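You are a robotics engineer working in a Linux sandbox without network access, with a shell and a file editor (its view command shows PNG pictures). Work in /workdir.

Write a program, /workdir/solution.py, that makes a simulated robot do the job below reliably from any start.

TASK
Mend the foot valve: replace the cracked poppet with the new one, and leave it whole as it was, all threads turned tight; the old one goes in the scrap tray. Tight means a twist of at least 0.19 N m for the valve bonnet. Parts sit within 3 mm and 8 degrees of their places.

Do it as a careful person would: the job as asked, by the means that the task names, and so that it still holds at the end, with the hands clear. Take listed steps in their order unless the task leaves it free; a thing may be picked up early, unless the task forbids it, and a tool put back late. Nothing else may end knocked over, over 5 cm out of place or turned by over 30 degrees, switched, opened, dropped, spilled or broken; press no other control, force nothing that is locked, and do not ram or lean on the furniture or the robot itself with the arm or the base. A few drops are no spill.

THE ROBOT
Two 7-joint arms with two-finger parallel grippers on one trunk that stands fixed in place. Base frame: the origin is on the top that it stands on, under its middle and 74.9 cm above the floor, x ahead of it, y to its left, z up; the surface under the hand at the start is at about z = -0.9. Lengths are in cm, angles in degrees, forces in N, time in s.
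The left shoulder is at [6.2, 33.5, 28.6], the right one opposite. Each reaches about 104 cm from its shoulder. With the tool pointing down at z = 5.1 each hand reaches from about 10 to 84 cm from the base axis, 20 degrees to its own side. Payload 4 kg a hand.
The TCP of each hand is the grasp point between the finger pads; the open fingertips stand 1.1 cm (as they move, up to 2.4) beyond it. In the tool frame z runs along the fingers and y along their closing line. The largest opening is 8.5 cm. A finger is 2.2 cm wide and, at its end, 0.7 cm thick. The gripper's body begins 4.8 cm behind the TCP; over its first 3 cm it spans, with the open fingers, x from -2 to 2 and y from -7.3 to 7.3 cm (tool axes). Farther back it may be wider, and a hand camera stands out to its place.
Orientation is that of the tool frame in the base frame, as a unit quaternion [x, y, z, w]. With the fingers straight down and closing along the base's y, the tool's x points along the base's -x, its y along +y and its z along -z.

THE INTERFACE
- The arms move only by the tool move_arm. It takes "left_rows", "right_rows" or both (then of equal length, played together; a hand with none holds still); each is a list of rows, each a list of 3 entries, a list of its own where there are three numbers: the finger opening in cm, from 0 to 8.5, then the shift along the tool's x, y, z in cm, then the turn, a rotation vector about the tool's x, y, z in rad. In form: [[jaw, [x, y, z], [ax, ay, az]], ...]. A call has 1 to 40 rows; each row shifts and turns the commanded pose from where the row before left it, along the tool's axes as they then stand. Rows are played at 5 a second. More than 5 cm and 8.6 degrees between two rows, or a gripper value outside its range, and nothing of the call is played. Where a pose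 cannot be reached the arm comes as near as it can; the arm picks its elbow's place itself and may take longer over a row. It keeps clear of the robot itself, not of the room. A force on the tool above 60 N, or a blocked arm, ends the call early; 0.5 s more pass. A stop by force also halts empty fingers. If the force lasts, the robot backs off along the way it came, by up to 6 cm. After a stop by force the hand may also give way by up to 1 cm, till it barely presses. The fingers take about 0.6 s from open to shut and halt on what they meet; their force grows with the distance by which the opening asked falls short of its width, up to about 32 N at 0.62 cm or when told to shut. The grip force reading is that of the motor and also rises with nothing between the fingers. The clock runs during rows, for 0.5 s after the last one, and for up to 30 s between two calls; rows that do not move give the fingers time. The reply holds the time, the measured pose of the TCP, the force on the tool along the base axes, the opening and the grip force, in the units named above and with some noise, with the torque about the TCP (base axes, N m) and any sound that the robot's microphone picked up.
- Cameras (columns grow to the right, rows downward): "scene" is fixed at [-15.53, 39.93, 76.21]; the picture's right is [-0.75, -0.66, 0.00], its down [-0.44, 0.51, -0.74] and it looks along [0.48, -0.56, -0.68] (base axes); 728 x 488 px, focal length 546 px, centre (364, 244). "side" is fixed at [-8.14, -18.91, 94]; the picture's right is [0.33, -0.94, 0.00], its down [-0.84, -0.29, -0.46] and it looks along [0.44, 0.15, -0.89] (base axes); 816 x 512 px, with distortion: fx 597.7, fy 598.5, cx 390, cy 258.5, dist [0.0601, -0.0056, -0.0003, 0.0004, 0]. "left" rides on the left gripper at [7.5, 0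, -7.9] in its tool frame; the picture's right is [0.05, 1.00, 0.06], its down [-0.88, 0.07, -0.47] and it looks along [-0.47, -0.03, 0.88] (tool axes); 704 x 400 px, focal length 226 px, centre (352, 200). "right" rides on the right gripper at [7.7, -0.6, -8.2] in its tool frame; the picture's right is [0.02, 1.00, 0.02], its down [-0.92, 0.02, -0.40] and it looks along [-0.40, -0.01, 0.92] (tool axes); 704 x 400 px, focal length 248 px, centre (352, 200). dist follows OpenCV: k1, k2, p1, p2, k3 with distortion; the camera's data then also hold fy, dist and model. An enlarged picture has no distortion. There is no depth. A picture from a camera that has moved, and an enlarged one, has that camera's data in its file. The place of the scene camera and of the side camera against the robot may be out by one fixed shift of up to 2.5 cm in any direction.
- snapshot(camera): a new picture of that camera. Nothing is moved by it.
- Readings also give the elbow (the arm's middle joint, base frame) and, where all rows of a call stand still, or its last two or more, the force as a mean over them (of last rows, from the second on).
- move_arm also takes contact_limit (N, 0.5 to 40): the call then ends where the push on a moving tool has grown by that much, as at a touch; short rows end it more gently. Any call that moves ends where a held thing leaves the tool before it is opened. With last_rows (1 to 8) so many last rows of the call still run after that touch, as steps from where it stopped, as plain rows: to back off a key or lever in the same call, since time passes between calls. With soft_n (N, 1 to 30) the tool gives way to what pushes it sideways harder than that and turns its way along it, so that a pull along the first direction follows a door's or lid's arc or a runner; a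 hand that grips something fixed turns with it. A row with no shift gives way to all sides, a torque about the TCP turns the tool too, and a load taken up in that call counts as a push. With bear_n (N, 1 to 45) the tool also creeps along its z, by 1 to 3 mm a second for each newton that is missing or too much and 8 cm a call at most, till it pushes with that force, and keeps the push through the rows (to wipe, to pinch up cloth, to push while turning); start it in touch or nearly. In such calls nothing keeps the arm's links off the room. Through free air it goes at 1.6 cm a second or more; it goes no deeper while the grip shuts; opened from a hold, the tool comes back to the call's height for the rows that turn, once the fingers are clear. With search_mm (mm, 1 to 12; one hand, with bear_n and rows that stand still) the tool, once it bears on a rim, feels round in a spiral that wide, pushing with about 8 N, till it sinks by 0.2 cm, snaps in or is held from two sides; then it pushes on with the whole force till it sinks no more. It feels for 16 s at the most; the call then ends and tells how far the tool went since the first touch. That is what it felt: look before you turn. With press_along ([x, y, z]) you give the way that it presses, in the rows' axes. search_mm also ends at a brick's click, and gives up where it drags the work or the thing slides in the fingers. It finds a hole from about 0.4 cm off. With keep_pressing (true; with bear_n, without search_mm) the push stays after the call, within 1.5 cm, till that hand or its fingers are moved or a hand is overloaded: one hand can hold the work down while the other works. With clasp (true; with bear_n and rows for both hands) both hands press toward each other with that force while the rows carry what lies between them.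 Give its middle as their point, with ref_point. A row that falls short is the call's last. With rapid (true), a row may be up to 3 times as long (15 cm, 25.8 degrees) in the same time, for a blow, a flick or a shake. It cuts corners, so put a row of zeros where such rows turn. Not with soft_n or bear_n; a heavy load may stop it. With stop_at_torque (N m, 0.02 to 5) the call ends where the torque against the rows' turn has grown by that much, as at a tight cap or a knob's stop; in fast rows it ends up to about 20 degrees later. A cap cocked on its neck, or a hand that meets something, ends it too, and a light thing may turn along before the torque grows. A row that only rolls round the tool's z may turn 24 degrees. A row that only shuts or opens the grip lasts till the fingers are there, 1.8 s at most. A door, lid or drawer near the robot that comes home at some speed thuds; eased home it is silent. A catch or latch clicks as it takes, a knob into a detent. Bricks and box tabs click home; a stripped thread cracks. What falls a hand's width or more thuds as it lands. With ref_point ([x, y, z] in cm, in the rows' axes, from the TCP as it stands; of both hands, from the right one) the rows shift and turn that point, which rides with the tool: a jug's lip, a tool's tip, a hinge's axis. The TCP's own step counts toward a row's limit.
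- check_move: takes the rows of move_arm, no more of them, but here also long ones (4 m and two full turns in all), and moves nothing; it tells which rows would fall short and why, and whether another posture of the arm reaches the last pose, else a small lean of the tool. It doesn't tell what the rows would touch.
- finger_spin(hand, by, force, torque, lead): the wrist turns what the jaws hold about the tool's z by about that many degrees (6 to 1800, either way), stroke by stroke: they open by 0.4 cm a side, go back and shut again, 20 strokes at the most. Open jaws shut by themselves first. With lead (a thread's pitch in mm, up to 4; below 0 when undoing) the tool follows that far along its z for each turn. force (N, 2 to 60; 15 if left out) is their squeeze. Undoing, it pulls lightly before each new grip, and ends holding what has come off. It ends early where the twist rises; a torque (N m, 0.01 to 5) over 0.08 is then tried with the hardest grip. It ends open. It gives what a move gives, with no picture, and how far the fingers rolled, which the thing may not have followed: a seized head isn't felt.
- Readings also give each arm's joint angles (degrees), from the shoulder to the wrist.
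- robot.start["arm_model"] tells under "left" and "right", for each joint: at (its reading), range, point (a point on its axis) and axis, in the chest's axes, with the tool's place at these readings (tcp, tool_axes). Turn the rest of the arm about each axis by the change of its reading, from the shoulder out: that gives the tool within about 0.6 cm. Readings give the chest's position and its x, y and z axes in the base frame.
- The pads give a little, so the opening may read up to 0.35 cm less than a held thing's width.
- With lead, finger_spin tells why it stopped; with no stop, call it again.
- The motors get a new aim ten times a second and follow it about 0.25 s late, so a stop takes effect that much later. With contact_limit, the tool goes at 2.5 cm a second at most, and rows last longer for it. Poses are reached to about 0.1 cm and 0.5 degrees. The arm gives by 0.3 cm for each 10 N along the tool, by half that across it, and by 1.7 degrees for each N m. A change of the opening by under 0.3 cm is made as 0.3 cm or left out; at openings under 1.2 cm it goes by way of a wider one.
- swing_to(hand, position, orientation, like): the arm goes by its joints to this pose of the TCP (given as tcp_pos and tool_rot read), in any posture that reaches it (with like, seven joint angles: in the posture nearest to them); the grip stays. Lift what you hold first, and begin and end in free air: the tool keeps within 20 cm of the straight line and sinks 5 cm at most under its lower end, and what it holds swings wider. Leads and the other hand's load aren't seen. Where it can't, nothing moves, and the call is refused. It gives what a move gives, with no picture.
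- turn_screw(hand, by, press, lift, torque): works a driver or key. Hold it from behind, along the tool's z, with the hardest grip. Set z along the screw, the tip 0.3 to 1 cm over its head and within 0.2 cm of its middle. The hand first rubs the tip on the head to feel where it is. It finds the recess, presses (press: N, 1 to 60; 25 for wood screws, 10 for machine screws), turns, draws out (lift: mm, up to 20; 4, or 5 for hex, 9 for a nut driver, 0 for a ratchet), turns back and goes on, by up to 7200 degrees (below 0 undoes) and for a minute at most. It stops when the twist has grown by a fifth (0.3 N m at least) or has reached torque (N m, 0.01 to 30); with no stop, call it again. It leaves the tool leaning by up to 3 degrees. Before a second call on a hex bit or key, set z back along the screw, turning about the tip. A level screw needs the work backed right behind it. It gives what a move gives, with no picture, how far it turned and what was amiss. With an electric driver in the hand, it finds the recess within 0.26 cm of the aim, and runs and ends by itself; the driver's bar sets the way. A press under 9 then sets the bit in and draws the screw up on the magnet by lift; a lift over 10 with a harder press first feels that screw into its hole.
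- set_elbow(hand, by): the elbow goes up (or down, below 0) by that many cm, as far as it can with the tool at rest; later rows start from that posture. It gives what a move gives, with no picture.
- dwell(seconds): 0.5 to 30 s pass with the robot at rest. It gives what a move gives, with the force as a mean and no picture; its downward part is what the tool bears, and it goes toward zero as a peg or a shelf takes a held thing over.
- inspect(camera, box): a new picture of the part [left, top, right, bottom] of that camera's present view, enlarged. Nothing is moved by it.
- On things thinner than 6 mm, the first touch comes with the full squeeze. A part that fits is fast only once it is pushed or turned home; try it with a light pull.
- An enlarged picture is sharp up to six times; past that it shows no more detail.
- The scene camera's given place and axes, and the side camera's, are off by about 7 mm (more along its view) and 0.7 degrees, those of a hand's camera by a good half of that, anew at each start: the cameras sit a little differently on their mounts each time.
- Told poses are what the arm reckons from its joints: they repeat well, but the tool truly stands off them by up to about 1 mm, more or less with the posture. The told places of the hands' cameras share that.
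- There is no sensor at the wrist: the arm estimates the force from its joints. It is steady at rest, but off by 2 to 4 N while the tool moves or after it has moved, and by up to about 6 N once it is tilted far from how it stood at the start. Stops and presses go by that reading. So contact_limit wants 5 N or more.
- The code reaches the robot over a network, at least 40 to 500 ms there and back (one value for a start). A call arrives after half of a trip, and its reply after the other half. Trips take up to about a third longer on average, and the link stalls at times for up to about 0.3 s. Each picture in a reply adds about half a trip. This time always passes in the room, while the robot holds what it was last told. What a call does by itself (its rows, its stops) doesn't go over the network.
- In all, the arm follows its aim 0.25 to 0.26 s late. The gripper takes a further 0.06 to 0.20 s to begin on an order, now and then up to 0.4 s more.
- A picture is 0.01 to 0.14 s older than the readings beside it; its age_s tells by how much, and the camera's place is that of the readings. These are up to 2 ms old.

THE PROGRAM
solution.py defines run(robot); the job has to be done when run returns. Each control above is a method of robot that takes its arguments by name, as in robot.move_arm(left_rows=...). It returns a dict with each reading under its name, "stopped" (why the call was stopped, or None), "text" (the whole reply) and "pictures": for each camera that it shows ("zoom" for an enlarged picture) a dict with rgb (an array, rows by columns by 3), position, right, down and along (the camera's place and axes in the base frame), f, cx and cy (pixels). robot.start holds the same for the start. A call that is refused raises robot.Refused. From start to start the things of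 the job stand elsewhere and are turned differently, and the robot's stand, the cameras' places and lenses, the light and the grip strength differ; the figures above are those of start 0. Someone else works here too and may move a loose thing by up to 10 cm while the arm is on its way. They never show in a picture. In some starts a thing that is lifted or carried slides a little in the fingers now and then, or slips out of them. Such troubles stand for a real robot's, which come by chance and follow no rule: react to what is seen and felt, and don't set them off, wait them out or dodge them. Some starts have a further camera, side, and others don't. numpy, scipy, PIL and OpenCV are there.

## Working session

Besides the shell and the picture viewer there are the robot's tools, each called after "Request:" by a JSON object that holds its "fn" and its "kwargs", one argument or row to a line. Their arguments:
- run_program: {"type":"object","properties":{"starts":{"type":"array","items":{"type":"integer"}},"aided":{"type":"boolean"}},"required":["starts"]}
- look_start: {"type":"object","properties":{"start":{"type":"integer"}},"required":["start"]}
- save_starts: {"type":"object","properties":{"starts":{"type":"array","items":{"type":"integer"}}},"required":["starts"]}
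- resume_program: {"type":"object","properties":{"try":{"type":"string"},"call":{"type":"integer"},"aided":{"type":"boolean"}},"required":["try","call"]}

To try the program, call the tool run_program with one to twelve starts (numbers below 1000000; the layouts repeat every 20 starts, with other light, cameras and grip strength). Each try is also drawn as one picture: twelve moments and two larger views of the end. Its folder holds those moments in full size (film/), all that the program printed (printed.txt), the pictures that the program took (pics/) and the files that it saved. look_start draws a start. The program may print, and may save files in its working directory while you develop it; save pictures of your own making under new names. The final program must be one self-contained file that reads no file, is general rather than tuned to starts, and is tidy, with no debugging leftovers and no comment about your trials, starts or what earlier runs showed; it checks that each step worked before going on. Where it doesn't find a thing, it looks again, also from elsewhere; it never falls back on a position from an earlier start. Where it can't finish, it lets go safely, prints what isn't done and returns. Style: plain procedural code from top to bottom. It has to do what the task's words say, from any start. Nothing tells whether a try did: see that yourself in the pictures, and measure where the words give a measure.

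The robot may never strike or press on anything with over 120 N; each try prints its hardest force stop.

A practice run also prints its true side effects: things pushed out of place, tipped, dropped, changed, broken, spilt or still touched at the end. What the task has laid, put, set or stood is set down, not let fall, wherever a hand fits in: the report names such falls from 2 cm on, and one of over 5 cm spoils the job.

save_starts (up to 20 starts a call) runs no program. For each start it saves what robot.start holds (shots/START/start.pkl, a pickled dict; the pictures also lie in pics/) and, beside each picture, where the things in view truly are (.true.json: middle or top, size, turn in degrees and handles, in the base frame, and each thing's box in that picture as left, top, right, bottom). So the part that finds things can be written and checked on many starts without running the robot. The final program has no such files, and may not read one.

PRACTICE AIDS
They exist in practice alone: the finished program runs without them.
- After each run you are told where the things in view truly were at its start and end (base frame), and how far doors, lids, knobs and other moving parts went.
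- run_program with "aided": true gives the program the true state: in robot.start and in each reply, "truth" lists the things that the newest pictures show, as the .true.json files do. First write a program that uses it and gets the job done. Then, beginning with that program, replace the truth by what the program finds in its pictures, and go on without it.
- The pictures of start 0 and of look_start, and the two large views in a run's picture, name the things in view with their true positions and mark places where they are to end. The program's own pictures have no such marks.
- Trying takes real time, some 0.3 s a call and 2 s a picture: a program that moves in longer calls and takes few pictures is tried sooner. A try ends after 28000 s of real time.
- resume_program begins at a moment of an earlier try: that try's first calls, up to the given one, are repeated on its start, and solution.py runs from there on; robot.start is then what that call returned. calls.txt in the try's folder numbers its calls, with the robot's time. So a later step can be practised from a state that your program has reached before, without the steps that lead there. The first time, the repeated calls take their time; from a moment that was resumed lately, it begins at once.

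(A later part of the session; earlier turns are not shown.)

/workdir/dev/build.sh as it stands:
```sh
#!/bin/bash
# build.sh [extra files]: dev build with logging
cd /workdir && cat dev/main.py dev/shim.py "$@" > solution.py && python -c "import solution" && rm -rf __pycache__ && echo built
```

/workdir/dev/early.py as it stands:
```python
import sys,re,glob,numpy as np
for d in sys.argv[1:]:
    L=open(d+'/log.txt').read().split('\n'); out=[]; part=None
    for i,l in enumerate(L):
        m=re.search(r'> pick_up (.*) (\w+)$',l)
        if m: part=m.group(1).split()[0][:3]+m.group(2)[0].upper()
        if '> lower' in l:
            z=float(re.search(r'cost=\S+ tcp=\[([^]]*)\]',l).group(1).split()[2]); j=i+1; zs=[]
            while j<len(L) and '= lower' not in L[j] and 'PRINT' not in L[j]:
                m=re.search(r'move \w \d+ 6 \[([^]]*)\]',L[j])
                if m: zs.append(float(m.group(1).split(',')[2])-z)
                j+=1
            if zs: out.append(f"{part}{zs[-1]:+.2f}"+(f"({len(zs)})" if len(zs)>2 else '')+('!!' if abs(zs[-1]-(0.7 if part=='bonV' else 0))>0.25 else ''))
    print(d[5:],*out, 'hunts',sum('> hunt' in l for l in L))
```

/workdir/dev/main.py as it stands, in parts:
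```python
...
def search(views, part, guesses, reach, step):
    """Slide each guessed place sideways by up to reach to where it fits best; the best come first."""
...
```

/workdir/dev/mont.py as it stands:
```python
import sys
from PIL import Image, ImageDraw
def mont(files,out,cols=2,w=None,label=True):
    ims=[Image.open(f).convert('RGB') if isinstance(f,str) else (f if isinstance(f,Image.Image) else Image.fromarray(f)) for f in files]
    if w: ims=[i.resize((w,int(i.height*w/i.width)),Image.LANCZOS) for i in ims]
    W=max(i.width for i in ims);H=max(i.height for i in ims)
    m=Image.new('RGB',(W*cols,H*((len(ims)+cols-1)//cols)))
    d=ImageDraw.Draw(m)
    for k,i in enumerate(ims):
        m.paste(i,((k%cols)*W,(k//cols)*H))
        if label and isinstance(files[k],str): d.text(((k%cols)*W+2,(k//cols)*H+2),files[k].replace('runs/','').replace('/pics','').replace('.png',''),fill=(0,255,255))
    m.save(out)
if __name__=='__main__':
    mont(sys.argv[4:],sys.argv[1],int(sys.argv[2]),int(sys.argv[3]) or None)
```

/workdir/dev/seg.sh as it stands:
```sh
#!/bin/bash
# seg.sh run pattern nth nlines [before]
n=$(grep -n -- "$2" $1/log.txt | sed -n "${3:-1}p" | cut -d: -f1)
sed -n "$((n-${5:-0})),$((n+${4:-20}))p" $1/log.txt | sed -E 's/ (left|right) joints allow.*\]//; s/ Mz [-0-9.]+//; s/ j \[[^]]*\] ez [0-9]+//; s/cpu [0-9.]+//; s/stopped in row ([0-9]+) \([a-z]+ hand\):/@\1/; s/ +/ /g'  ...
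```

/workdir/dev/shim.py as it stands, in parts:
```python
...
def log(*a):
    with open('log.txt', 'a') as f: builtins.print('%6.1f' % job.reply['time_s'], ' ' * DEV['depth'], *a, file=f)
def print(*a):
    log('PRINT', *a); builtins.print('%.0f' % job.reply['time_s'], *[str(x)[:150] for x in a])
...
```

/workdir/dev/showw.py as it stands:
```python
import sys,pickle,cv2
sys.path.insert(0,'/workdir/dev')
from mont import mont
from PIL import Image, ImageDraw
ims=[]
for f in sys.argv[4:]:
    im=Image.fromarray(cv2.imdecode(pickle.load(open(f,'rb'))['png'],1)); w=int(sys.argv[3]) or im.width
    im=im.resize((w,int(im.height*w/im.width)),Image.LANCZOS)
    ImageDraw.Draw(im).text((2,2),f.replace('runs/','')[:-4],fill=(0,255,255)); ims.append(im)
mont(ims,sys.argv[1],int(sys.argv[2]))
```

Request:
{"fn": "run_program", "kwargs": {
  "starts": [200,201,202,203,204,205,206,207,208,209],
  "aided": true
}}

```text
start 200: the program ran to its end; ended at 850 s after 516 calls; force stops 0; side effects: none; picture: runs/016_start200/film.png
truly, at the start (base frame, cm): new poppet middle [31.7, 0.0, 2.5], turned 153.0 degrees; stem guide middle [23.5, -7.7, 8.6], turned -87.0 degrees; valve bonnet middle [23.5, -7.7, 8.6], turned -87.0 degrees; cracked poppet middle [23.5, -7.7, 6.0], turned -87.0 degrees; scrap tray top [19.9, 13.5, -0.5], turned -99.0 degrees; leaflet middle [48.5, -2.6, 12.7], turned -86.0 degrees; poppet block middle [31.5, -22.1, 2.4], turned -98.0 degrees; scrap tray middle [19.9, 13.5, 0.6], turned -99.0 degrees
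truly, at the end (base frame, cm): new poppet middle [31.7, 0.0, 2.5], turned 153.0 degrees; spring spacer middle [14.9, 1.5, -0.5], turned -88.0 degrees; valve spring middle [22.1, -17.2, 0.3], turned 96.0 degrees; stem guide middle [24.0, 28.0, -0.2], turned -95.0 degrees; valve bonnet middle [22.2, -30.4, 1.8], turned -105.0 degrees; cracked poppet middle [19.8, 17.0, 0.8], turned 169.0 degrees; scrap tray top [19.9, 13.5, -0.5], turned -99.0 degrees; coupling carton middle [35.5, -65.7, 9.8], turned -116.0 degrees; suction hose coil middle [31.4, 59.2, 3.0], turned -147.0 degrees; check valve carton middle [50.9, 35.7, 5.4], turned -116.0 degrees; poppet block middle [31.5, -22.1, 2.4], turned -98.0 degrees
278 Trying again: DROP bonnet at [ 34. -36.  17.]
328 Trying again: DROP stem guide at [24. 28. 12.]
383 Trying again: DROP spring at [ 20. -21.  14.]
469 Trying again: DROP cracked poppet at [21. 13. 18.]
829 STUCK cracked poppet tray the cracked poppet can't be found

start 201: the program ran to its end; ended at 1735 s after 972 calls; force stops 0; side effects: none; picture: runs/016_start201/film.png
truly, at the start (base frame, cm): new poppet middle [18.4, -15.2, 3.2], turned 137.0 degrees; stem guide middle [25.3, 2.3, 9.5], turned -86.0 degrees; valve bonnet middle [25.3, 2.3, 9.5], turned -86.0 degrees; cracked poppet middle [25.3, 2.3, 6.7], turned -86.0 degrees; scrap tray top [21.9, 19.3, 0.0], turned -100.0 degrees; leaflet middle [47.1, 6.3, 12.4], turned -89.0 degrees; poppet block middle [29.8, -12.5, 0.7], turned -99.0 degrees; scrap tray middle [21.9, 19.3, 1.1], turned -100.0 degrees
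truly, at the end (base frame, cm): new poppet middle [25.3, 2.2, 6.7], turned -70.0 degrees; stem guide middle [25.3, 2.2, 9.5], turned -99.0 degrees; valve bonnet middle [25.3, 2.3, 10.1], turned -157.0 degrees; cracked poppet middle [25.5, 18.3, 2.5], turned -97.0 degrees; scrap tray top [22.0, 19.3, 0.0], turned -100.0 degrees; leaflet middle [47.4, 6.4, 12.4], turned -88.0 degrees; scrap tray middle [22.0, 19.3, 1.1], turned -100.0 degrees; coupling carton middle [44.6, -60.0, 5.2], turned -118.0 degrees
360 Trying again: DROP stem guide at [25.  2. 15.]
420 Trying again: DROP spring at [15.  5. 13.]
705 Trying again: DROP spacer at [ 23. -16.  17.]
766 Trying again: DROP cracked poppet at [22. 19. 16.]
934 Trying again: DROP new poppet at [25.  2. 16.]
1050 Trying again: the left hand finds no way
1175 Trying again: the spring isn't where it should be
1243 Trying again: the left hand finds no way
1276 Trying again: the right hand finds no way
1282 Trying again: the right hand finds no way
1289 Trying again: the right hand finds no way
1303 Trying again: the left hand finds no way
1337 Trying again: DROP spring at [ 1. 18. 27.]
1436 Trying again: the right hand finds no way
1497 Trying again: the right hand can't set the spring down there
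1520 Trying again: the right hand can't set the spring down there
1545 Trying again: the right hand can't set the spring down there
1574 Trying again: the right hand can't set the spring down there
1734 OK

start 202: the program ran to its end; ended at 304 s after 231 calls; force stops 0; side effects: none; picture: runs/016_start202/film.png
truly, at the start (base frame, cm): new poppet middle [19.4, 12.0, 4.0], turned 83.0 degrees; stem guide middle [22.9, 6.6, 9.4], turned -89.0 degrees; valve bonnet middle [22.9, 6.6, 9.4], turned -89.0 degrees; cracked poppet middle [22.9, 6.6, 6.7], turned -89.0 degrees; scrap tray top [18.6, 32.2, 0.1], turned -90.0 degrees; check valve carton middle [47.4, 42.6, 10.2], turned -147.0 degrees; leaflet middle [48.6, 0.6, 13.0], turned -89.0 degrees; suction hose coil middle [31.0, 67.8, 3.6], turned -54.0 degrees; poppet block middle [20.4, -13.1, 0.8], turned -88.0 degrees
truly, at the end (base frame, cm): new poppet middle [19.4, 12.0, 4.0], turned 83.0 degrees; stem guide middle [22.9, 6.6, 9.4], turned -89.0 degrees; valve bonnet middle [22.9, 6.6, 9.4], turned -89.0 degrees; cracked poppet middle [22.9, 6.6, 6.7], turned -89.0 degrees; scrap tray top [18.6, 32.2, 0.1], turned -90.0 degrees; coupling carton middle [31.5, -57.8, 6.1], turned -48.0 degrees; check valve carton middle [47.4, 42.6, 10.2], turned -147.0 degrees; suction hose coil middle [31.0, 67.8, 3.6], turned -54.0 degrees; scrap tray middle [18.6, 32.2, 1.2], turned -90.0 degrees
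Traceback (most recent call last):
  File "solution.py", line 1263, in run
    try: (globals().get('scenario') or _run)(Proxy(robot))
         ~~~~~~~~~~~~~~~~~~~~~~~~~~~~~~~~~~~^^^^^^^^^^^^^^
  File "solution.py", line 1290, in scenario
    take_stock(robot); keep_at(ready_arms); survey()
                                            ~~~~~~^^
  File "solution.py", line 1142, in survey
    keep_at(step)
    ~~~~~~~^^^^^^
  File "solution.py", line 989, in keep_at
    if step(*details):
       ~~~~^^^^^^^^^^
  File "solution.py", line 1130, in find_new_poppet
    hunt(NEW)
    ~~~~^^^^^
  File "solution.py", line 1215, in g
    try: r = f(*a, **k)
             ~^^^^^^^^^
  File "solution.py", line 846, in hunt
    raise Stuck(f"the {part.name} can't be found")
<run_path>.Stuck: the new poppet can't be found

start 203: the program ran to its end; ended at 847 s after 403 calls; force stops 0; side effects: none; picture: runs/016_start203/film.png
truly, at the start (base frame, cm): new poppet middle [20.2, -11.1, 3.4], turned 72.0 degrees; stem guide middle [29.0, -8.7, 9.6], turned -96.0 degrees; valve bonnet middle [29.0, -8.7, 9.7], turned -96.0 degrees; cracked poppet middle [29.0, -8.7, 6.9], turned -96.0 degrees; scrap tray top [22.1, 10.0, 0.3], turned -95.0 degrees; poppet block middle [34.3, -33.7, 1.0], turned -121.0 degrees; leaflet middle [56.7, -14.9, 12.3], turned -92.0 degrees; check valve carton middle [65.6, 28.3, 6.1], turned -143.0 degrees; scrap tray middle [22.1, 10.0, 1.4], turned -95.0 degrees; float arm carton middle [55.2, -54.5, 6.1], turned -62.0 degrees
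truly, at the end (base frame, cm): new poppet middle [28.9, -8.7, 6.9], turned 81.0 degrees; stem guide middle [28.9, -8.7, 9.6], turned -96.0 degrees; valve bonnet middle [29.0, -8.7, 10.3], turned 144.0 degrees; cracked poppet middle [22.1, 9.1, 3.8], turned -105.0 degrees; scrap tray top [22.1, 10.0, 0.3], turned -95.0 degrees; scrap tray middle [22.1, 10.0, 1.4], turned -95.0 degrees; coupling carton middle [31.2, -71.8, 6.1], turned -92.0 degrees; poppet block middle [34.3, -33.7, 1.0], turned -121.0 degrees; float arm carton middle [55.2, -54.5, 6.1], turned -62.0 degrees
401 Trying again: DROP spacer at [24. 25. 11.]
466 Trying again: DROP cracked poppet at [22.  9. 12.]
513 Trying again: stopped in row 4 (left hand): the held thing left the tool; the commanded pose is now the measured one
617 Trying again: DROP spacer at [23. 26. 15.]
846 OK

start 204: the program ran to its end; ended at 1299 s after 866 calls; force stops 0; side effects: none; picture: runs/016_start204/film.png
truly, at the start (base frame, cm): new poppet middle [33.1, -16.7, 2.5], turned 139.0 degrees; stem guide middle [23.9, -9.4, 8.5], turned -93.0 degrees; valve bonnet middle [23.9, -9.4, 8.5], turned -93.0 degrees; cracked poppet middle [23.9, -9.4, 5.9], turned -93.0 degrees; scrap tray top [23.8, 13.5, -0.5], turned -134.0 degrees; float arm carton middle [50.7, -54.8, 9.3], turned -100.0 degrees; leaflet middle [56.1, -14.4, 11.4], turned -102.0 degrees; check valve carton middle [57.4, 33.2, 7.5], turned -63.0 degrees; coupling carton middle [28.5, -70.6, 9.3], turned -128.0 degrees
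truly, at the end (base frame, cm): new poppet middle [23.9, -9.4, 5.9], turned 149.0 degrees; stem guide middle [23.9, -9.5, 8.5], turned -103.0 degrees; valve bonnet middle [23.9, -9.4, 9.3], turned 97.0 degrees; cracked poppet middle [24.0, 13.9, 2.9], turned -92.0 degrees; scrap tray top [23.8, 13.5, -0.5], turned -134.0 degrees; float arm carton middle [50.7, -54.8, 9.3], turned -100.0 degrees; coupling carton middle [28.5, -70.6, 9.3], turned -128.0 degrees; scrap tray middle [23.8, 13.5, 0.5], turned -134.0 degrees; poppet block middle [19.2, -30.3, 2.4], turned -121.0 degrees
311 Trying again: DROP stem guide at [17. -1. 18.]
351 Trying again: DROP spring at [ 35. -25.  11.]
495 Trying again: DROP spacer at [36. -6.  6.]
571 Trying again: DROP new poppet at [ 33. -17.  14.]
643 Trying again: DROP spacer at [26. -9. 16.]
733 Trying again: DROP spring at [ 35. -27.  14.]
769 Trying again: the right hand met something on its way down
891 Trying again: the right hand met something on its way down
1110 Trying again: DROP stem guide at [15.  2. 14.]
1182 Trying again: DROP bonnet at [25. -8. 24.]
1299 OK

start 205: the program ran to its end; ended at 1254 s after 711 calls; force stops 0; side effects: none; picture: runs/016_start205/film.png
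truly, at the start (base frame, cm): new poppet middle [39.5, -25.0, 3.0], turned 159.0 degrees; stem guide middle [27.2, -8.4, 9.3], turned -96.0 degrees; valve bonnet middle [27.2, -8.4, 9.3], turned -96.0 degrees; scrap tray top [20.4, 14.9, -0.2], turned -77.0 degrees; float arm carton middle [52.0, -49.4, 8.2], turned 41.0 degrees; leaflet middle [59.7, -6.4, 12.2], turned -109.0 degrees; poppet block middle [37.3, -18.6, 0.5], turned -63.0 degrees
truly, at the end (base frame, cm): new poppet middle [27.2, -8.4, 6.5], turned -84.0 degrees; stem guide middle [27.2, -8.4, 9.3], turned -82.0 degrees; valve bonnet middle [27.2, -8.4, 9.9], turned -143.0 degrees; cracked poppet middle [21.1, 14.9, 3.4], turned -96.0 degrees; scrap tray top [20.4, 14.9, -0.2], turned -77.0 degrees; coupling carton middle [27.9, -68.1, 10.4], turned -128.0 degrees; scrap tray middle [20.4, 14.9, 0.9], turned -77.0 degrees; float arm carton middle [52.2, -49.5, 8.2], turned 134.0 degrees
354 Trying again: DROP stem guide at [34.  6. 14.]
401 Trying again: stopped in row 9 (left hand): the held thing left the tool; the commanded pose is now the measured one
517 Trying again: the right hand can't get round the spring
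597 Trying again: the left hand can't get round the spring
677 Trying again: the right hand can't get round the spring
759 Trying again: the left hand can't get round the spring
884 Trying again: DROP spacer at [15.  1.  8.]
979 Trying again: DROP new poppet at [ 39. -26.  15.]
1099 Trying again: stopped in row 7 (right hand): the arm was blocked (upper arm on something outside); the commanded pose is now the measured one
1253 OK

start 206: the program ran to its end; ended at 1362 s after 751 calls; force stops 0; side effects: none; picture: runs/016_start206/film.png
truly, at the start (base frame, cm): new poppet middle [4.6, 10.6, 2.8], turned 45.0 degrees; stem guide middle [14.3, 4.2, 8.8], turned -87.0 degrees; valve bonnet middle [14.3, 4.2, 8.8], turned -87.0 degrees; scrap tray top [28.0, 24.5, -0.2], turned -92.0 degrees; leaflet middle [48.0, 4.5, 11.7], turned -78.0 degrees; check valve carton middle [46.0, 45.5, 5.3], turned -116.0 degrees; poppet block middle [21.4, -12.9, 0.4], turned -123.0 degrees; scrap tray middle [28.0, 24.5, 0.9], turned -92.0 degrees; float arm carton middle [45.1, -32.7, 5.3], turned -104.0 degrees
truly, at the end (base frame, cm): new poppet middle [14.3, 4.1, 6.1], turned 36.0 degrees; spring spacer middle [14.4, 4.1, 5.2], turned 64.0 degrees; valve spring middle [27.1, 9.3, 0.4], turned 170.0 degrees; stem guide middle [21.4, 6.4, 0.0], turned -60.0 degrees; valve bonnet middle [28.6, -1.5, 4.2], turned -143.0 degrees; cracked poppet middle [27.0, 24.1, 3.2], turned -88.0 degrees; scrap tray top [28.0, 24.5, -0.2], turned -92.0 degrees; coupling carton middle [25.7, -57.5, 5.3], turned -138.0 degrees; check valve carton middle [46.0, 45.5, 5.3], turned -116.0 degrees; float arm carton middle [45.1, -32.7, 5.3], turned -104.0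 degrees; suction hose coil middle [18.3, 69.2, 3.0], turned -62.0 degrees
323 Trying again: DROP stem guide at [24.  8. 18.]
374 Trying again: DROP spring at [29. 10. 10.]
437 Trying again: DROP spacer at [ 18. -24.   9.]
539 Trying again: DROP new poppet at [ 5. 10. 14.]
655 Trying again: DROP spacer at [ 15. -13.  16.]
774 Trying again: the right hand can't get round the spring
878 Trying again: the left hand finds no way
928 Trying again: the left hand finds no way
1105 Trying again: DROP spring at [29. 14. 14.]
1339 STUCK spring valve the spring can't be found

start 207: the program ran to its end; ended at 1244 s after 775 calls; force stops 0; side effects: none; picture: runs/016_start207/film.png
truly, at the start (base frame, cm): new poppet middle [12.8, -20.5, 2.8], turned 47.0 degrees; stem guide middle [20.9, 2.6, 9.0], turned -84.0 degrees; valve bonnet middle [20.9, 2.6, 9.0], turned -84.0 degrees; scrap tray top [29.4, 24.1, -0.3], turned -90.0 degrees; leaflet middle [53.9, 11.2, 12.5], turned -90.0 degrees; scrap tray middle [29.4, 24.1, 0.9], turned -90.0 degrees; poppet block middle [25.6, -15.9, 0.4], turned -99.0 degrees; check valve carton middle [50.8, 45.7, 5.7], turned -94.0 degrees; float arm carton middle [59.8, -37.8, 5.7], turned -136.0 degrees
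truly, at the end (base frame, cm): new poppet middle [21.0, 2.6, 6.3], turned -59.0 degrees; valve spring middle [14.4, -9.6, 0.4], turned -169.0 degrees; stem guide middle [16.5, 18.0, 0.0], turned -84.0 degrees; valve bonnet middle [34.5, -4.4, 4.3], turned -128.0 degrees; cracked poppet middle [30.1, 24.0, 3.2], turned -70.0 degrees; scrap tray top [29.4, 24.1, -0.3], turned -90.0 degrees; poppet block middle [25.6, -15.9, 0.4], turned -99.0 degrees; scrap tray middle [29.4, 24.1, 0.9], turned -90.0 degrees; leaflet middle [55.3, 11.7, 12.5], turned -87.0 degrees; check valve carton middle [50.8, 45.7, 5.7], turned -94.0 degrees; suction hose coil middle [19.1, 69.8, 2.8], turned -122.0 degrees
351 Trying again: DROP spring at [31. 10. 15.]
391 Trying again: the spring isn't where it should be
428 Trying again: the spring isn't where it should be
466 Trying again: the spring isn't where it should be
502 Trying again: the spring isn't where it should be
588 Trying again: DROP spacer at [30.  9. 16.]
884 Trying again: DROP cracked poppet at [21.  3. 17.]
963 Trying again: DROP new poppet at [17. -9. 18.]
1244 STUCK spacer valve no hand can get at the spacer

start 208: the program ran to its end; ended at 1053 s after 645 calls; force stops 0; side effects: none; picture: runs/016_start208/film.png
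truly, at the start (base frame, cm): new poppet middle [33.4, -9.6, 2.5], turned 78.0 degrees; stem guide middle [24.4, -10.7, 8.4], turned -90.0 degrees; valve bonnet middle [24.4, -10.7, 8.4], turned -90.0 degrees; cracked poppet middle [24.4, -10.7, 5.8], turned -90.0 degrees; scrap tray top [21.4, 12.3, -0.5], turned -52.0 degrees; check valve carton middle [53.2, 22.7, 5.6], turned -80.0 degrees; leaflet middle [50.3, -14.5, 12.3], turned -85.0 degrees; poppet block middle [33.0, -19.6, 2.4], turned -95.0 degrees; scrap tray middle [21.4, 12.3, 0.6], turned -52.0 degrees; float arm carton middle [56.1, -53.5, 5.6], turned -115.0 degrees
truly, at the end (base frame, cm): new poppet middle [33.4, -9.6, 2.5], turned 78.0 degrees; valve spring middle [20.1, -27.9, 0.2], turned -44.0 degrees; stem guide middle [31.6, 1.8, -0.2], turned -90.0 degrees; valve bonnet middle [14.8, 1.3, 3.9], turned 22.0 degrees; cracked poppet middle [22.3, 9.3, 2.9], turned -93.0 degrees; scrap tray top [21.4, 12.3, -0.5], turned -52.0 degrees; suction hose coil middle [32.4, 56.9, 2.5], turned -94.0 degrees; coupling carton middle [38.4, -70.1, 5.6], turned -118.0 degrees; float arm carton middle [56.3, -53.6, 5.6], turned -116.0 degrees
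318 Trying again: DROP stem guide at [32.  1.  8.]
372 Trying again: DROP spring at [ 22. -25.   9.]
431 Trying again: DROP spacer at [32. 22. 14.]
482 Trying again: DROP cracked poppet at [22. 12. 17.]
1048 STUCK cracked poppet tray the cracked poppet can't be found

start 209: the program ran to its end; ended at 1115 s after 686 calls; force stops 0; side effects: none; picture: runs/016_start209/film.png
truly, at the start (base frame, cm): new poppet middle [23.9, -22.9, 2.9], turned -103.0 degrees; stem guide middle [15.2, -26.3, 9.1], turned -94.0 degrees; valve bonnet middle [15.2, -26.3, 9.1], turned -94.0 degrees; cracked poppet middle [15.2, -26.3, 6.4], turned -94.0 degrees; scrap tray top [20.2, -5.0, -0.2], turned -93.0 degrees; leaflet middle [46.3, -28.0, 13.0], turned -87.0 degrees; float arm carton middle [46.5, -67.8, 5.5], turned -104.0 degrees; poppet block middle [26.2, -37.9, 2.8], turned -80.0 degrees; check valve carton middle [49.4, 14.8, 5.5], turned -152.0 degrees
truly, at the end (base frame, cm): new poppet middle [23.9, -22.9, 2.9], turned -104.0 degrees; spring spacer middle [21.1, -30.2, -0.1], turned -71.0 degrees; valve spring middle [35.1, -21.6, 0.5], turned 1.0 degrees; stem guide middle [24.4, 11.4, 0.1], turned -94.0 degrees; valve bonnet middle [3.0, -24.0, 2.2], turned -110.0 degrees; cracked poppet middle [15.2, -26.3, 6.4], turned -100.0 degrees; scrap tray top [20.2, -5.0, -0.2], turned -93.0 degrees; poppet block middle [26.2, -37.9, 2.8], turned -80.0 degrees; scrap tray middle [20.2, -5.0, 0.9], turned -93.0 degrees; leaflet middle [46.3, -28.0, 13.0], turned -87.0 degrees
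296 Trying again: stopped in row 3 (left hand): the held thing left the tool; the commanded pose is now the measured one
378 Trying again: DROP stem guide at [ 15. -26.  22.]
411 Trying again: stopped in row 23 (left hand): the held thing left the tool; the commanded pose is now the measured one
458 Trying again: DROP spring at [30. -2. 27.]
508 Trying again: the left hand fell short
592 Trying again: DROP spacer at [ 15. -26.  24.]
623 Trying again: the right hand finds no way
735 Trying again: the left hand can't get round the spacer
788 Trying again: the spacer isn't where it should be
849 Trying again: the left hand can't get round the spacer
918 Trying again: the right hand can't get round the spacer
981 Trying again: the spacer isn't where it should be
1030 Trying again: the left hand finds no way
1070 Trying again: the cracked poppet isn't where it should be
1072 Trying again: the left hand finds no way
1076 Trying again: the left hand finds no way
1080 Trying again: the left hand finds no way
1084 Trying again: the left hand finds no way
1088 Trying again: the left hand finds no way
1092 Trying again: the left hand finds no way
1096 Trying again: the left hand finds no way
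1100 Trying again: the left hand finds no way
1104 Trying again: the left hand finds no way
1108 Trying again: the left hand finds no way
1112 Trying again: the left hand finds no way
1112 STUCK cracked poppet tray too many tries have failed
```

```bash
cd /workdir
grep -E "> hunt|is_it.*True|close_views|best_fit \[view, view\]|ERR \[ ?-?0\.[0-9]+ +-?0\." runs/016_start202/log.txt | sed -E 's/ +/ /g; s/cpu [0-9.]+//' | cut -c1-250 | head -40
```

```text
 71.5 > close_views bonnet {foot=[23. 6.5 4.4] axis=[0. 0. 1.]}
 74.5 look w013_close_views.pkl [23. 6.5 9.26]
 78.2 look w014_close_views.pkl [23. 6.5 9.26]
 78.2 = close_views -> [view, view]  
 78.2 = measure_valve -> True  valve [22.88 6.64 -0.26] size 1.015 TRUTH [22.9, 6.6, 9.4] tilt 0 ERR [-0.02 0.04 0.01]
 78.2 > hunt new poppet
 87.4 = best_fit [view] new poppet {foot=[19.13 12.14 0.54] axis=[0. 0. 1.] score=0.79} -> {foot=[19.22 12.13 0.36] axis=[ 0. -0. 1.] score=0.86}  TRUTH [19.4, 12.0, 4.0] tilt 0 ERR [-0.18 0.12 -0.16]
 87.4 = is_it view new poppet {foot=[19.22 12.13 0.36] axis=[ 0. -0. 1.] score=0.86} -> True  
 87.4 > close_views new poppet {foot=[19.22 12.13 0.36] axis=[ 0. -0. 1.] score=0.86}
 95.6 look w017_close_views.pkl [19.22 12.12 3.84]
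 100.5 look w018_close_views.pkl [19.22 12.12 3.84]
 100.5 = close_views -> [view, view]  
 100.5 = best_fit [view, view] new poppet {foot=[19.22 12.13 0.36] axis=[ 0. -0. 1.] score=0.86} -> {foot=[19.4 12.02 0.56] axis=[-0. -0. 1.] score=0.82}  TRUTH [19.4, 12.0, 4.0] tilt 0 ERR [0. 0.01 0.03]
```

```bash
cd /workdir && dev/seg.sh runs/016_start202 "> hunt" 1 22; python dev/showw.py /tmp/a.png 3 500 runs/016_start202/w01[5678]*.pkl
```

```text
 78.2 > hunt new poppet
 78.2 . move r 19 [29.97, -48.07, 39.97] h-0/l-0 F [-2.3, 0.5, -2.0] o 5.96
 84.2 . move l 12 [25.95, 13.93, 37.98] h0/l-0 F [1.2, -0.3, 0.6] o 8.51
 87.4 look w015_hunt.pkl [19.88 6.64 -0.26]
 87.4 look w016_hunt.pkl [19.13 12.14 4.02]
 87.4 = best_fit [view] new poppet {foot=[19.13 12.14 0.54] axis=[0. 0. 1.] score=0.79} -> {foot=[19.22 12.13 0.36] axis=[ 0. -0. 1.] score=0.86} TRUTH [19.4, 12.0, 4.0] tilt 0 ERR [-0.18 0.12 -0.16]
 87.4 = is_it view new poppet {foot=[19.22 12.13 0.36] axis=[ 0. -0. 1.] score=0.86} -> True 
 87.4 > close_views new poppet {foot=[19.22 12.13 0.36] axis=[ 0. -0. 1.] score=0.86}
 87.4 . move l 9 [19.18, 12.15, 14.59] h-30/l-0 F [-1.2, -0.3, 0.6] o 5.99
 94.0 . move l 5 9 [19.21, 12.17, 12.2] h-30/l-0 F [-0.9, 0.5, 2.5] o 5.99
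 95.6 look w017_close_views.pkl [19.22 12.12 3.84]
 95.6 . move l 13 [19.21, 12.13, 14.47] h-105/l0 F [-1.6, -0.8, 2.2] o 5.99
 98.9 . move l 5 9 [19.23, 12.16, 12.21] h-105/l0 F [-0.8, 0.2, 2.0] o 5.99
 100.5 look w018_close_views.pkl [19.22 12.12 3.84]
 100.5 = close_views -> [view, view] 
 100.5 = best_fit [view, view] new poppet {foot=[19.22 12.13 0.36] axis=[ 0. -0. 1.] score=0.86} -> {foot=[19.4 12.02 0.56] axis=[-0. -0. 1.] score=0.82} TRUTH [19.4, 12.0, 4.0] tilt 0 ERR [0. 0.01 0.03]
 100.5 = is_it view new poppet {foot=[19.4 12.02 0.56] axis=[-0. -0. 1.] score=0.82} -> False 
 100.5 . move l 17 [25.88, 14.07, 38.06] h0/l-0 F [1.4, 1.1, -0.4] o 8.51
 107.3 look w019_hunt.pkl [19.88 4.89 4.02]
 107.3 = best_fit [view] new poppet {foot=[19.88 4.89 7.5 ] axis=[ 0. 0. -1.] score=0.66} -> {foot=[19.99 4.75 7.68] axis=[-0.01 -0.01 -1. ] score=0.64} TRUTH [19.4, 12.0, 4.0] tilt 0 ERR [ 0.55 -7.28 0.21]
 107.3 = is_it view new poppet {foot=[19.99 4.75 7.68] axis=[-0.01 -0.01 -1. ] score=0.64} -> False 
 107.3 look w020_hunt.pkl [16.38 2.89 1.05]
 107.3 = best_fit [view] new poppet {foot=[19.48 4.27 1.84] axis=[-0.89 -0.4 -0.22] score=0.50} -> {foot=[17.18 2.76 -3.55] axis=[-0.04 -0.03 1. ] score=0.51} TRUTH [19.4, 12.0, 4.0] tilt 0 ERR [-2.37 -9.33 -4.
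```

View /tmp/a.png

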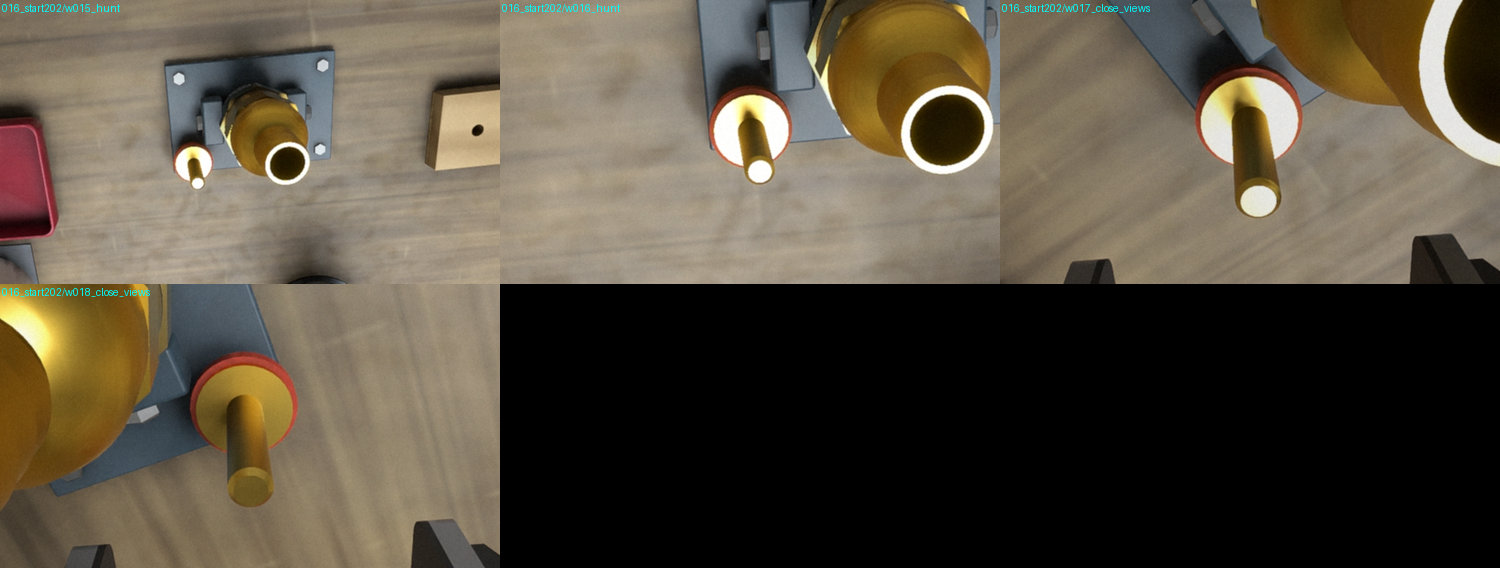

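```bash
cd /workdir && cat > dev/hunts.py <<'EOF'
import sys,re
# condensed account of the hunts: only fits near the truth, accepted ones, and close views
for d in sys.argv[1:]:
    print('==',d); last=''; n=0
    L=open(d+'/log.txt').read().split('\n')
    for i,l in enumerate(L):
        l=re.sub(r' +',' ',re.sub(r'cpu [0-9.]+','',l))
        m=re.search(r'look (w\d+)',l)
        if m: last=m.group(1); n+=1
        if '> hunt' in l or 'PRINT' in l: print(l[:120],f'[{last}]')
        if '= best_fit' in l:
            e=re.search(r'ERR \[([^]]*)\]',l); near=e and sum(float(x)**2 for x in e.group(1).split())<9
            ok='True' in L[i+1]
            if near or ok or 'view, view' in l: print('    ',l.split()[0],last,'2v' if 'view, view' in l else '1v',ok,re.search(r'score=\S+',l).group(0),l.split('->')[1])
EOF
python dev/hunts.py runs/016_start200 runs/016_start208 | cut -c1-190 | awk '/hunt cracked/{c=1} /==/{c=0} {if(!c||c++<14)print}'
```

```text
== runs/016_start200
 93.3 > hunt new poppet [w014]
     105.9 w024 1v True score=0.68}  {foot=[31.81 0.25 -0.64] axis=[ 0. -0. 1.] score=0.74} TRUTH [31.7, 0.0, 2.5] tilt 0 ERR [0.12 0.24 0.27]
     132.2 w026 2v True score=0.74}  {foot=[31.77 0.11 -0.75] axis=[ 0. -0.01 1. ] score=0.81} TRUTH [31.7, 0.0, 2.5] tilt 0 ERR [0.07 0.09 0.16]
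 278.1 PRINT Trying again: DROP bonnet at [ 34. -36. 17.] [w027]
 279.4 > hunt bonnet [w027]
     282.6 w030 1v False score=0.31}  {foot=[ 28.22 -31.74 1.83] axis=[-0.96 0.28 0.09] score=0.31} TRUTH [22.2, -30.4, 1.8] tilt 90 ERR [1.4 0.02 0.47]
     282.6 w033 1v True score=0.62}  {foot=[ 27.09 -31.38 2.22] axis=[-0.96 0.26 -0. ] score=0.76} TRUTH [22.2, -30.4, 1.8] tilt 90 ERR [0.22 0.3 0.4 ]
     299.8 w035 2v True score=0.76}  {foot=[ 26.97 -31.62 1.89] axis=[-0.96 0.27 -0. ] score=0.65} TRUTH [22.2, -30.4, 1.8] tilt 90 ERR [0.1 0.06 0.08]
 328.0 PRINT Trying again: DROP stem guide at [24. 28. 12.] [w036]
 330.8 > hunt stem guide [w036]
     342.7 w038 1v True score=0.71}  {foot=[24.31 27.9 -0.88] axis=[0.03 0.01 1. ] score=0.86} TRUTH [24.0, 28.0, -0.2] tilt 0 ERR [ 0.34 -0.1 -0.02]
     360.4 w040 2v True score=0.86}  {foot=[24.04 27.98 -1.02] axis=[0.01 0.01 1. ] score=0.80} TRUTH [24.0, 28.0, -0.2] tilt 0 ERR [ 0.05 -0.01 -0.16]
 383.3 PRINT Trying again: DROP spring at [ 20. -21. 14.] [w041]
 384.6 > hunt spring [w041]
     397.2 w043 1v True score=0.74}  {foot=[ 22.02 -16.92 -1.08] axis=[ 0.01 -0.02 1. ] score=0.65} TRUTH [22.1, -17.2, 0.3] tilt 180 ERR [-0.07 0.26 -0.14]
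     414.6 w045 2v True score=0.65}  {foot=[ 22.11 -17.22 -1.03] axis=[0.01 0.01 1. ] score=0.62} TRUTH [22.1, -17.2, 0.3] tilt 180 ERR [ 0.01 -0.01 -0.09]
 469.1 PRINT Trying again: DROP cracked poppet at [21. 13. 18.] [w048]
 470.4 > hunt cracked poppet [w048]
     479.2 w050 1v True score=0.75}  {foot=[25.39 26.13 5.71] axis=[-0.08 0.05 -1. ] score=0.66} TRUTH [19.8, 17.0, 0.8] tilt 103 ERR [5.32 9.31 1.52]
     496.5 w052 2v False score=0.66}  {foot=[24.31 28.27 -2.03] axis=[-0. -0.03 1. ] score=0.29} TRUTH [19.8, 17.0, 0.8] tilt 103 ERR [ 4.5 11.17 0.57]
     503.3 w053 1v True score=0.46}  {foot=[20.9 13.56 2.06] axis=[-0.2 0.95 -0.23] score=0.51} TRUTH [19.8, 17.0, 0.8] tilt 103 ERR [ 0.41 -0.2 0.46]
     517.1 w055 2v False score=0.51}  {foot=[20.47 13.65 1.64] axis=[-0.23 0.95 -0.22] score=0.41} TRUTH [19.8, 17.0, 0.8] tilt 103 ERR [-0.1 -0.11 0.08]
     524.7 w059 1v False score=0.43}  {foot=[19.47 22.08 1.26] axis=[ 0.09 -0.98 -0.15] score=0.42} TRUTH [19.8, 17.0, 0.8] tilt 103 ERR [-0.02 1.73 -0.06]
     524.7 w062 1v False score=0.44}  {foot=[19.51 22.06 1.46] axis=[ 0.09 -0.98 -0.17] score=0.42} TRUTH [19.8, 17.0, 0.8] tilt 103 ERR [0.01 1.72 0.08]
     524.7 w064 1v False score=0.40}  {foot=[17.17 20.3 -0.52] axis=[ 0.11 -0.58 0.8 ] score=0.30} TRUTH [19.8, 17.0, 0.8] tilt 103 ERR [-2.26 1.31 1.42]
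     564.5 w088 1v False score=0.41}  {foot=[16.66 20.57 -0.63] axis=[ 0.25 -0.62 0.74] score=0.34} TRUTH [19.8, 17.0, 0.8] tilt 103 ERR [-2.27 1.45 1.09]
     564.5 w099 1v True score=0.37}  {foot=[26.51 27.79 5.53] axis=[ 0.04 0. -1. ] score=0.65} TRUTH [19.8, 17.0, 0.8] tilt 103 ERR [ 6.84 10.79 1.32]
     596.0 w101 2v False score=0.65}  {foot=[26.56 26.97 4.49] axis=[-0.02 -0.07 -1. ] score=0.33} TRUTH [19.8, 17.0, 0.8] tilt 103 ERR [6.71 9.72 0.29]
     602.7 w105 1v False score=0.38}  {foot=[18.16 20.25 -1.5 ] axis=[ 0.36 -0.69 0.62] score=0.28} TRUTH [19.8, 17.0, 0.8] tilt 103 ERR [-0.4 0.89 -0.17]
     602.7 w106 1v False score=0.33}  {foot=[16.84 20.6 -0.29] axis=[ 0.27 -0.61 0.74] score=0.33} TRUTH [19.8, 17.0, 0.8] tilt 103 ERR [-2.04 1.51 1.44]
== runs/016_start208
 93.2 > hunt new poppet [w014]
     106.2 w020 1v True score=0.74}  {foot=[33.62 -9.66 -0.94] axis=[-0. 0. 1.] score=0.79} TRUTH [33.4, -9.6, 2.5] tilt 0 ERR [ 0.21 -0.05 -0.1 ]
     126.7 w022 2v True score=0.79}  {foot=[33.47 -9.54 -0.89] axis=[-0. -0. 1.] score=0.82} TRUTH [33.4, -9.6, 2.5] tilt 0 ERR [ 0.07 0.05 -0.05]
 317.8 PRINT Trying again: DROP stem guide at [32. 1. 8.] [w025]
 322.1 > hunt stem guide [w025]
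     330.9 w027 1v True score=0.68}  {foot=[31.16 2.02 -1.04] axis=[ 0.06 -0. 1. ] score=0.80} TRUTH [31.6, 1.8, -0.2] tilt 0 ERR [-0.41 0.22 -0.2 ]
     347.4 w029 2v True score=0.80}  {foot=[31.62 1.87 -0.8 ] axis=[ 0.01 -0.02 1. ] score=0.77} TRUTH [31.6, 1.8, -0.2] tilt 0 ERR [0.02 0.05 0.05]
 372.4 PRINT Trying again: DROP spring at [ 22. -25. 9.] [w030]
 376.2 > hunt spring [w030]
     387.9 w034 1v True score=0.40}  {foot=[ 21.06 -26.93 0.12] axis=[-0.69 -0.72 0.04] score=0.55} TRUTH [20.1, -27.9, 0.2] tilt 90 ERR [ 0.11 0.09 -0.04]
     405.8 w036 2v True score=0.55}  {foot=[ 20.97 -27.01 0.16] axis=[-0.72 -0.69 -0.07] score=0.58} TRUTH [20.1, -27.9, 0.2] tilt 90 ERR [-0. 0.04 -0.12]
 430.7 PRINT Trying again: DROP spacer at [32. 22. 14.] [w037]
 432.0 > hunt spacer [w037]
     441.2 w039 1v True score=0.87}  {foot=[30.7 21.74 -1.03] axis=[0.09 0.02 1. ] score=0.91} TRUTH [31.0, 21.6, -0.4] tilt 0 ERR [-0.26 0.15 -0.21]
     458.7 w041 2v True score=0.91}  {foot=[31.05 21.6 -0.86] axis=[ 0.02 -0.04 1. ] score=0.86} TRUTH [31.0, 21.6, -0.4] tilt 0 ERR [ 0.05 -0.01 -0.04]
 482.3 PRINT Trying again: DROP cracked poppet at [22. 12. 17.] [w042]
 483.5 > hunt cracked poppet [w042]
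     487.7 w044 1v True score=0.58}  {foot=[21.97 9.5 -0.67] axis=[ 0.01 -0.01 1. ] score=0.69} TRUTH [22.3, 9.3, 2.9] tilt 0 ERR [-0.31 0.17 -0.23]
     502.7 w046 2v False score=0.69}  {foot=[22.33 9.34 -0.33] axis=[-0. -0.01 1. ] score=0.69} TRUTH [22.3, 9.3, 2.9] tilt 0 ERR [0.03 0. 0.11]
     509.6 w048 1v True score=0.40}  {foot=[21.83 9.43 -1.2 ] axis=[ 0.01 -0.01 1. ] score=0.67} TRUTH [22.3, 9.3, 2.9] tilt 0 ERR [-0.45 0.1 -0.76]
     521.6 w050 2v False score=0.67}  {foot=[22.33 9.32 -0.34] axis=[-0. -0.01 1. ] score=0.69} TRUTH [22.3, 9.3, 2.9] tilt 0 ERR [ 0.02 -0.01 0.1 ]
     528.5 w058 1v True score=0.38}  {foot=[31.61 3.24 5.2 ] axis=[ 0.01 -0. -1. ] score=0.66} TRUTH [22.3, 9.3, 2.9] tilt 0 ERR [ 9.35 -6.07 -1.04]
     550.8 w060 2v False score=0.66}  {foot=[32.08 1.84 -1.96] axis=[0.02 0. 1. ] score=0.34} TRUTH [22.3, 9.3, 2.9] tilt 0 ERR [ 9.85 -7.46 -1.53]
     557.8 w062 1v True score=0.50}  {foot=[24.97 -9.03 7.43] axis=[-0.12 -0.08 -0.99] score=0.57} TRUTH [22.3, 9.3, 2.9] tilt 0 ERR [ 2.27 -18.61 1.23]
     572.5 w064 2v False score=0.57}  {foot=[ 24.92 -10.64 6.31] axis=[ 0.03 0.01 -1. ] score=0.46} TRUTH [22.3, 9.3, 2.9] tilt 0 ERR [ 2.73 -19.92 0.07]
     579.6 w066 1v True score=0.37}  {foot=[24.97 -8.98 7.57] axis=[-0.04 -0.09 -1. ] score=0.56} TRUTH [22.3, 9.3, 2.9] tilt 0 ERR [ 2.55 -18.59 1.34]
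     590.6 w068 2v False score=0.56}  {foot=[ 24.93 -10.65 6.38] axis=[ 0.02 0. -1. ] score=0.47} TRUTH [22.3, 9.3, 2.9] tilt 0 ERR [ 2.7 -19.94 0.14]
     597.4 w078 1v True score=0.57}  {foot=[ 9.84 -1.28 -2.11] axis=[-0.01 -0.04 1. ] score=0.51} TRUTH [22.3, 9.3, 2.9] tilt 0 ERR [-12.49 -10.7 -1.67]
     625.7 w080 2v False score=0.51}  {foot=[11.44 0.66 6.98] axis=[-0.04 -0.14 -0.99] score=0.20} TRUTH [22.3, 9.3, 2.9] tilt 0 ERR [-11. -9.1 0.78]
```

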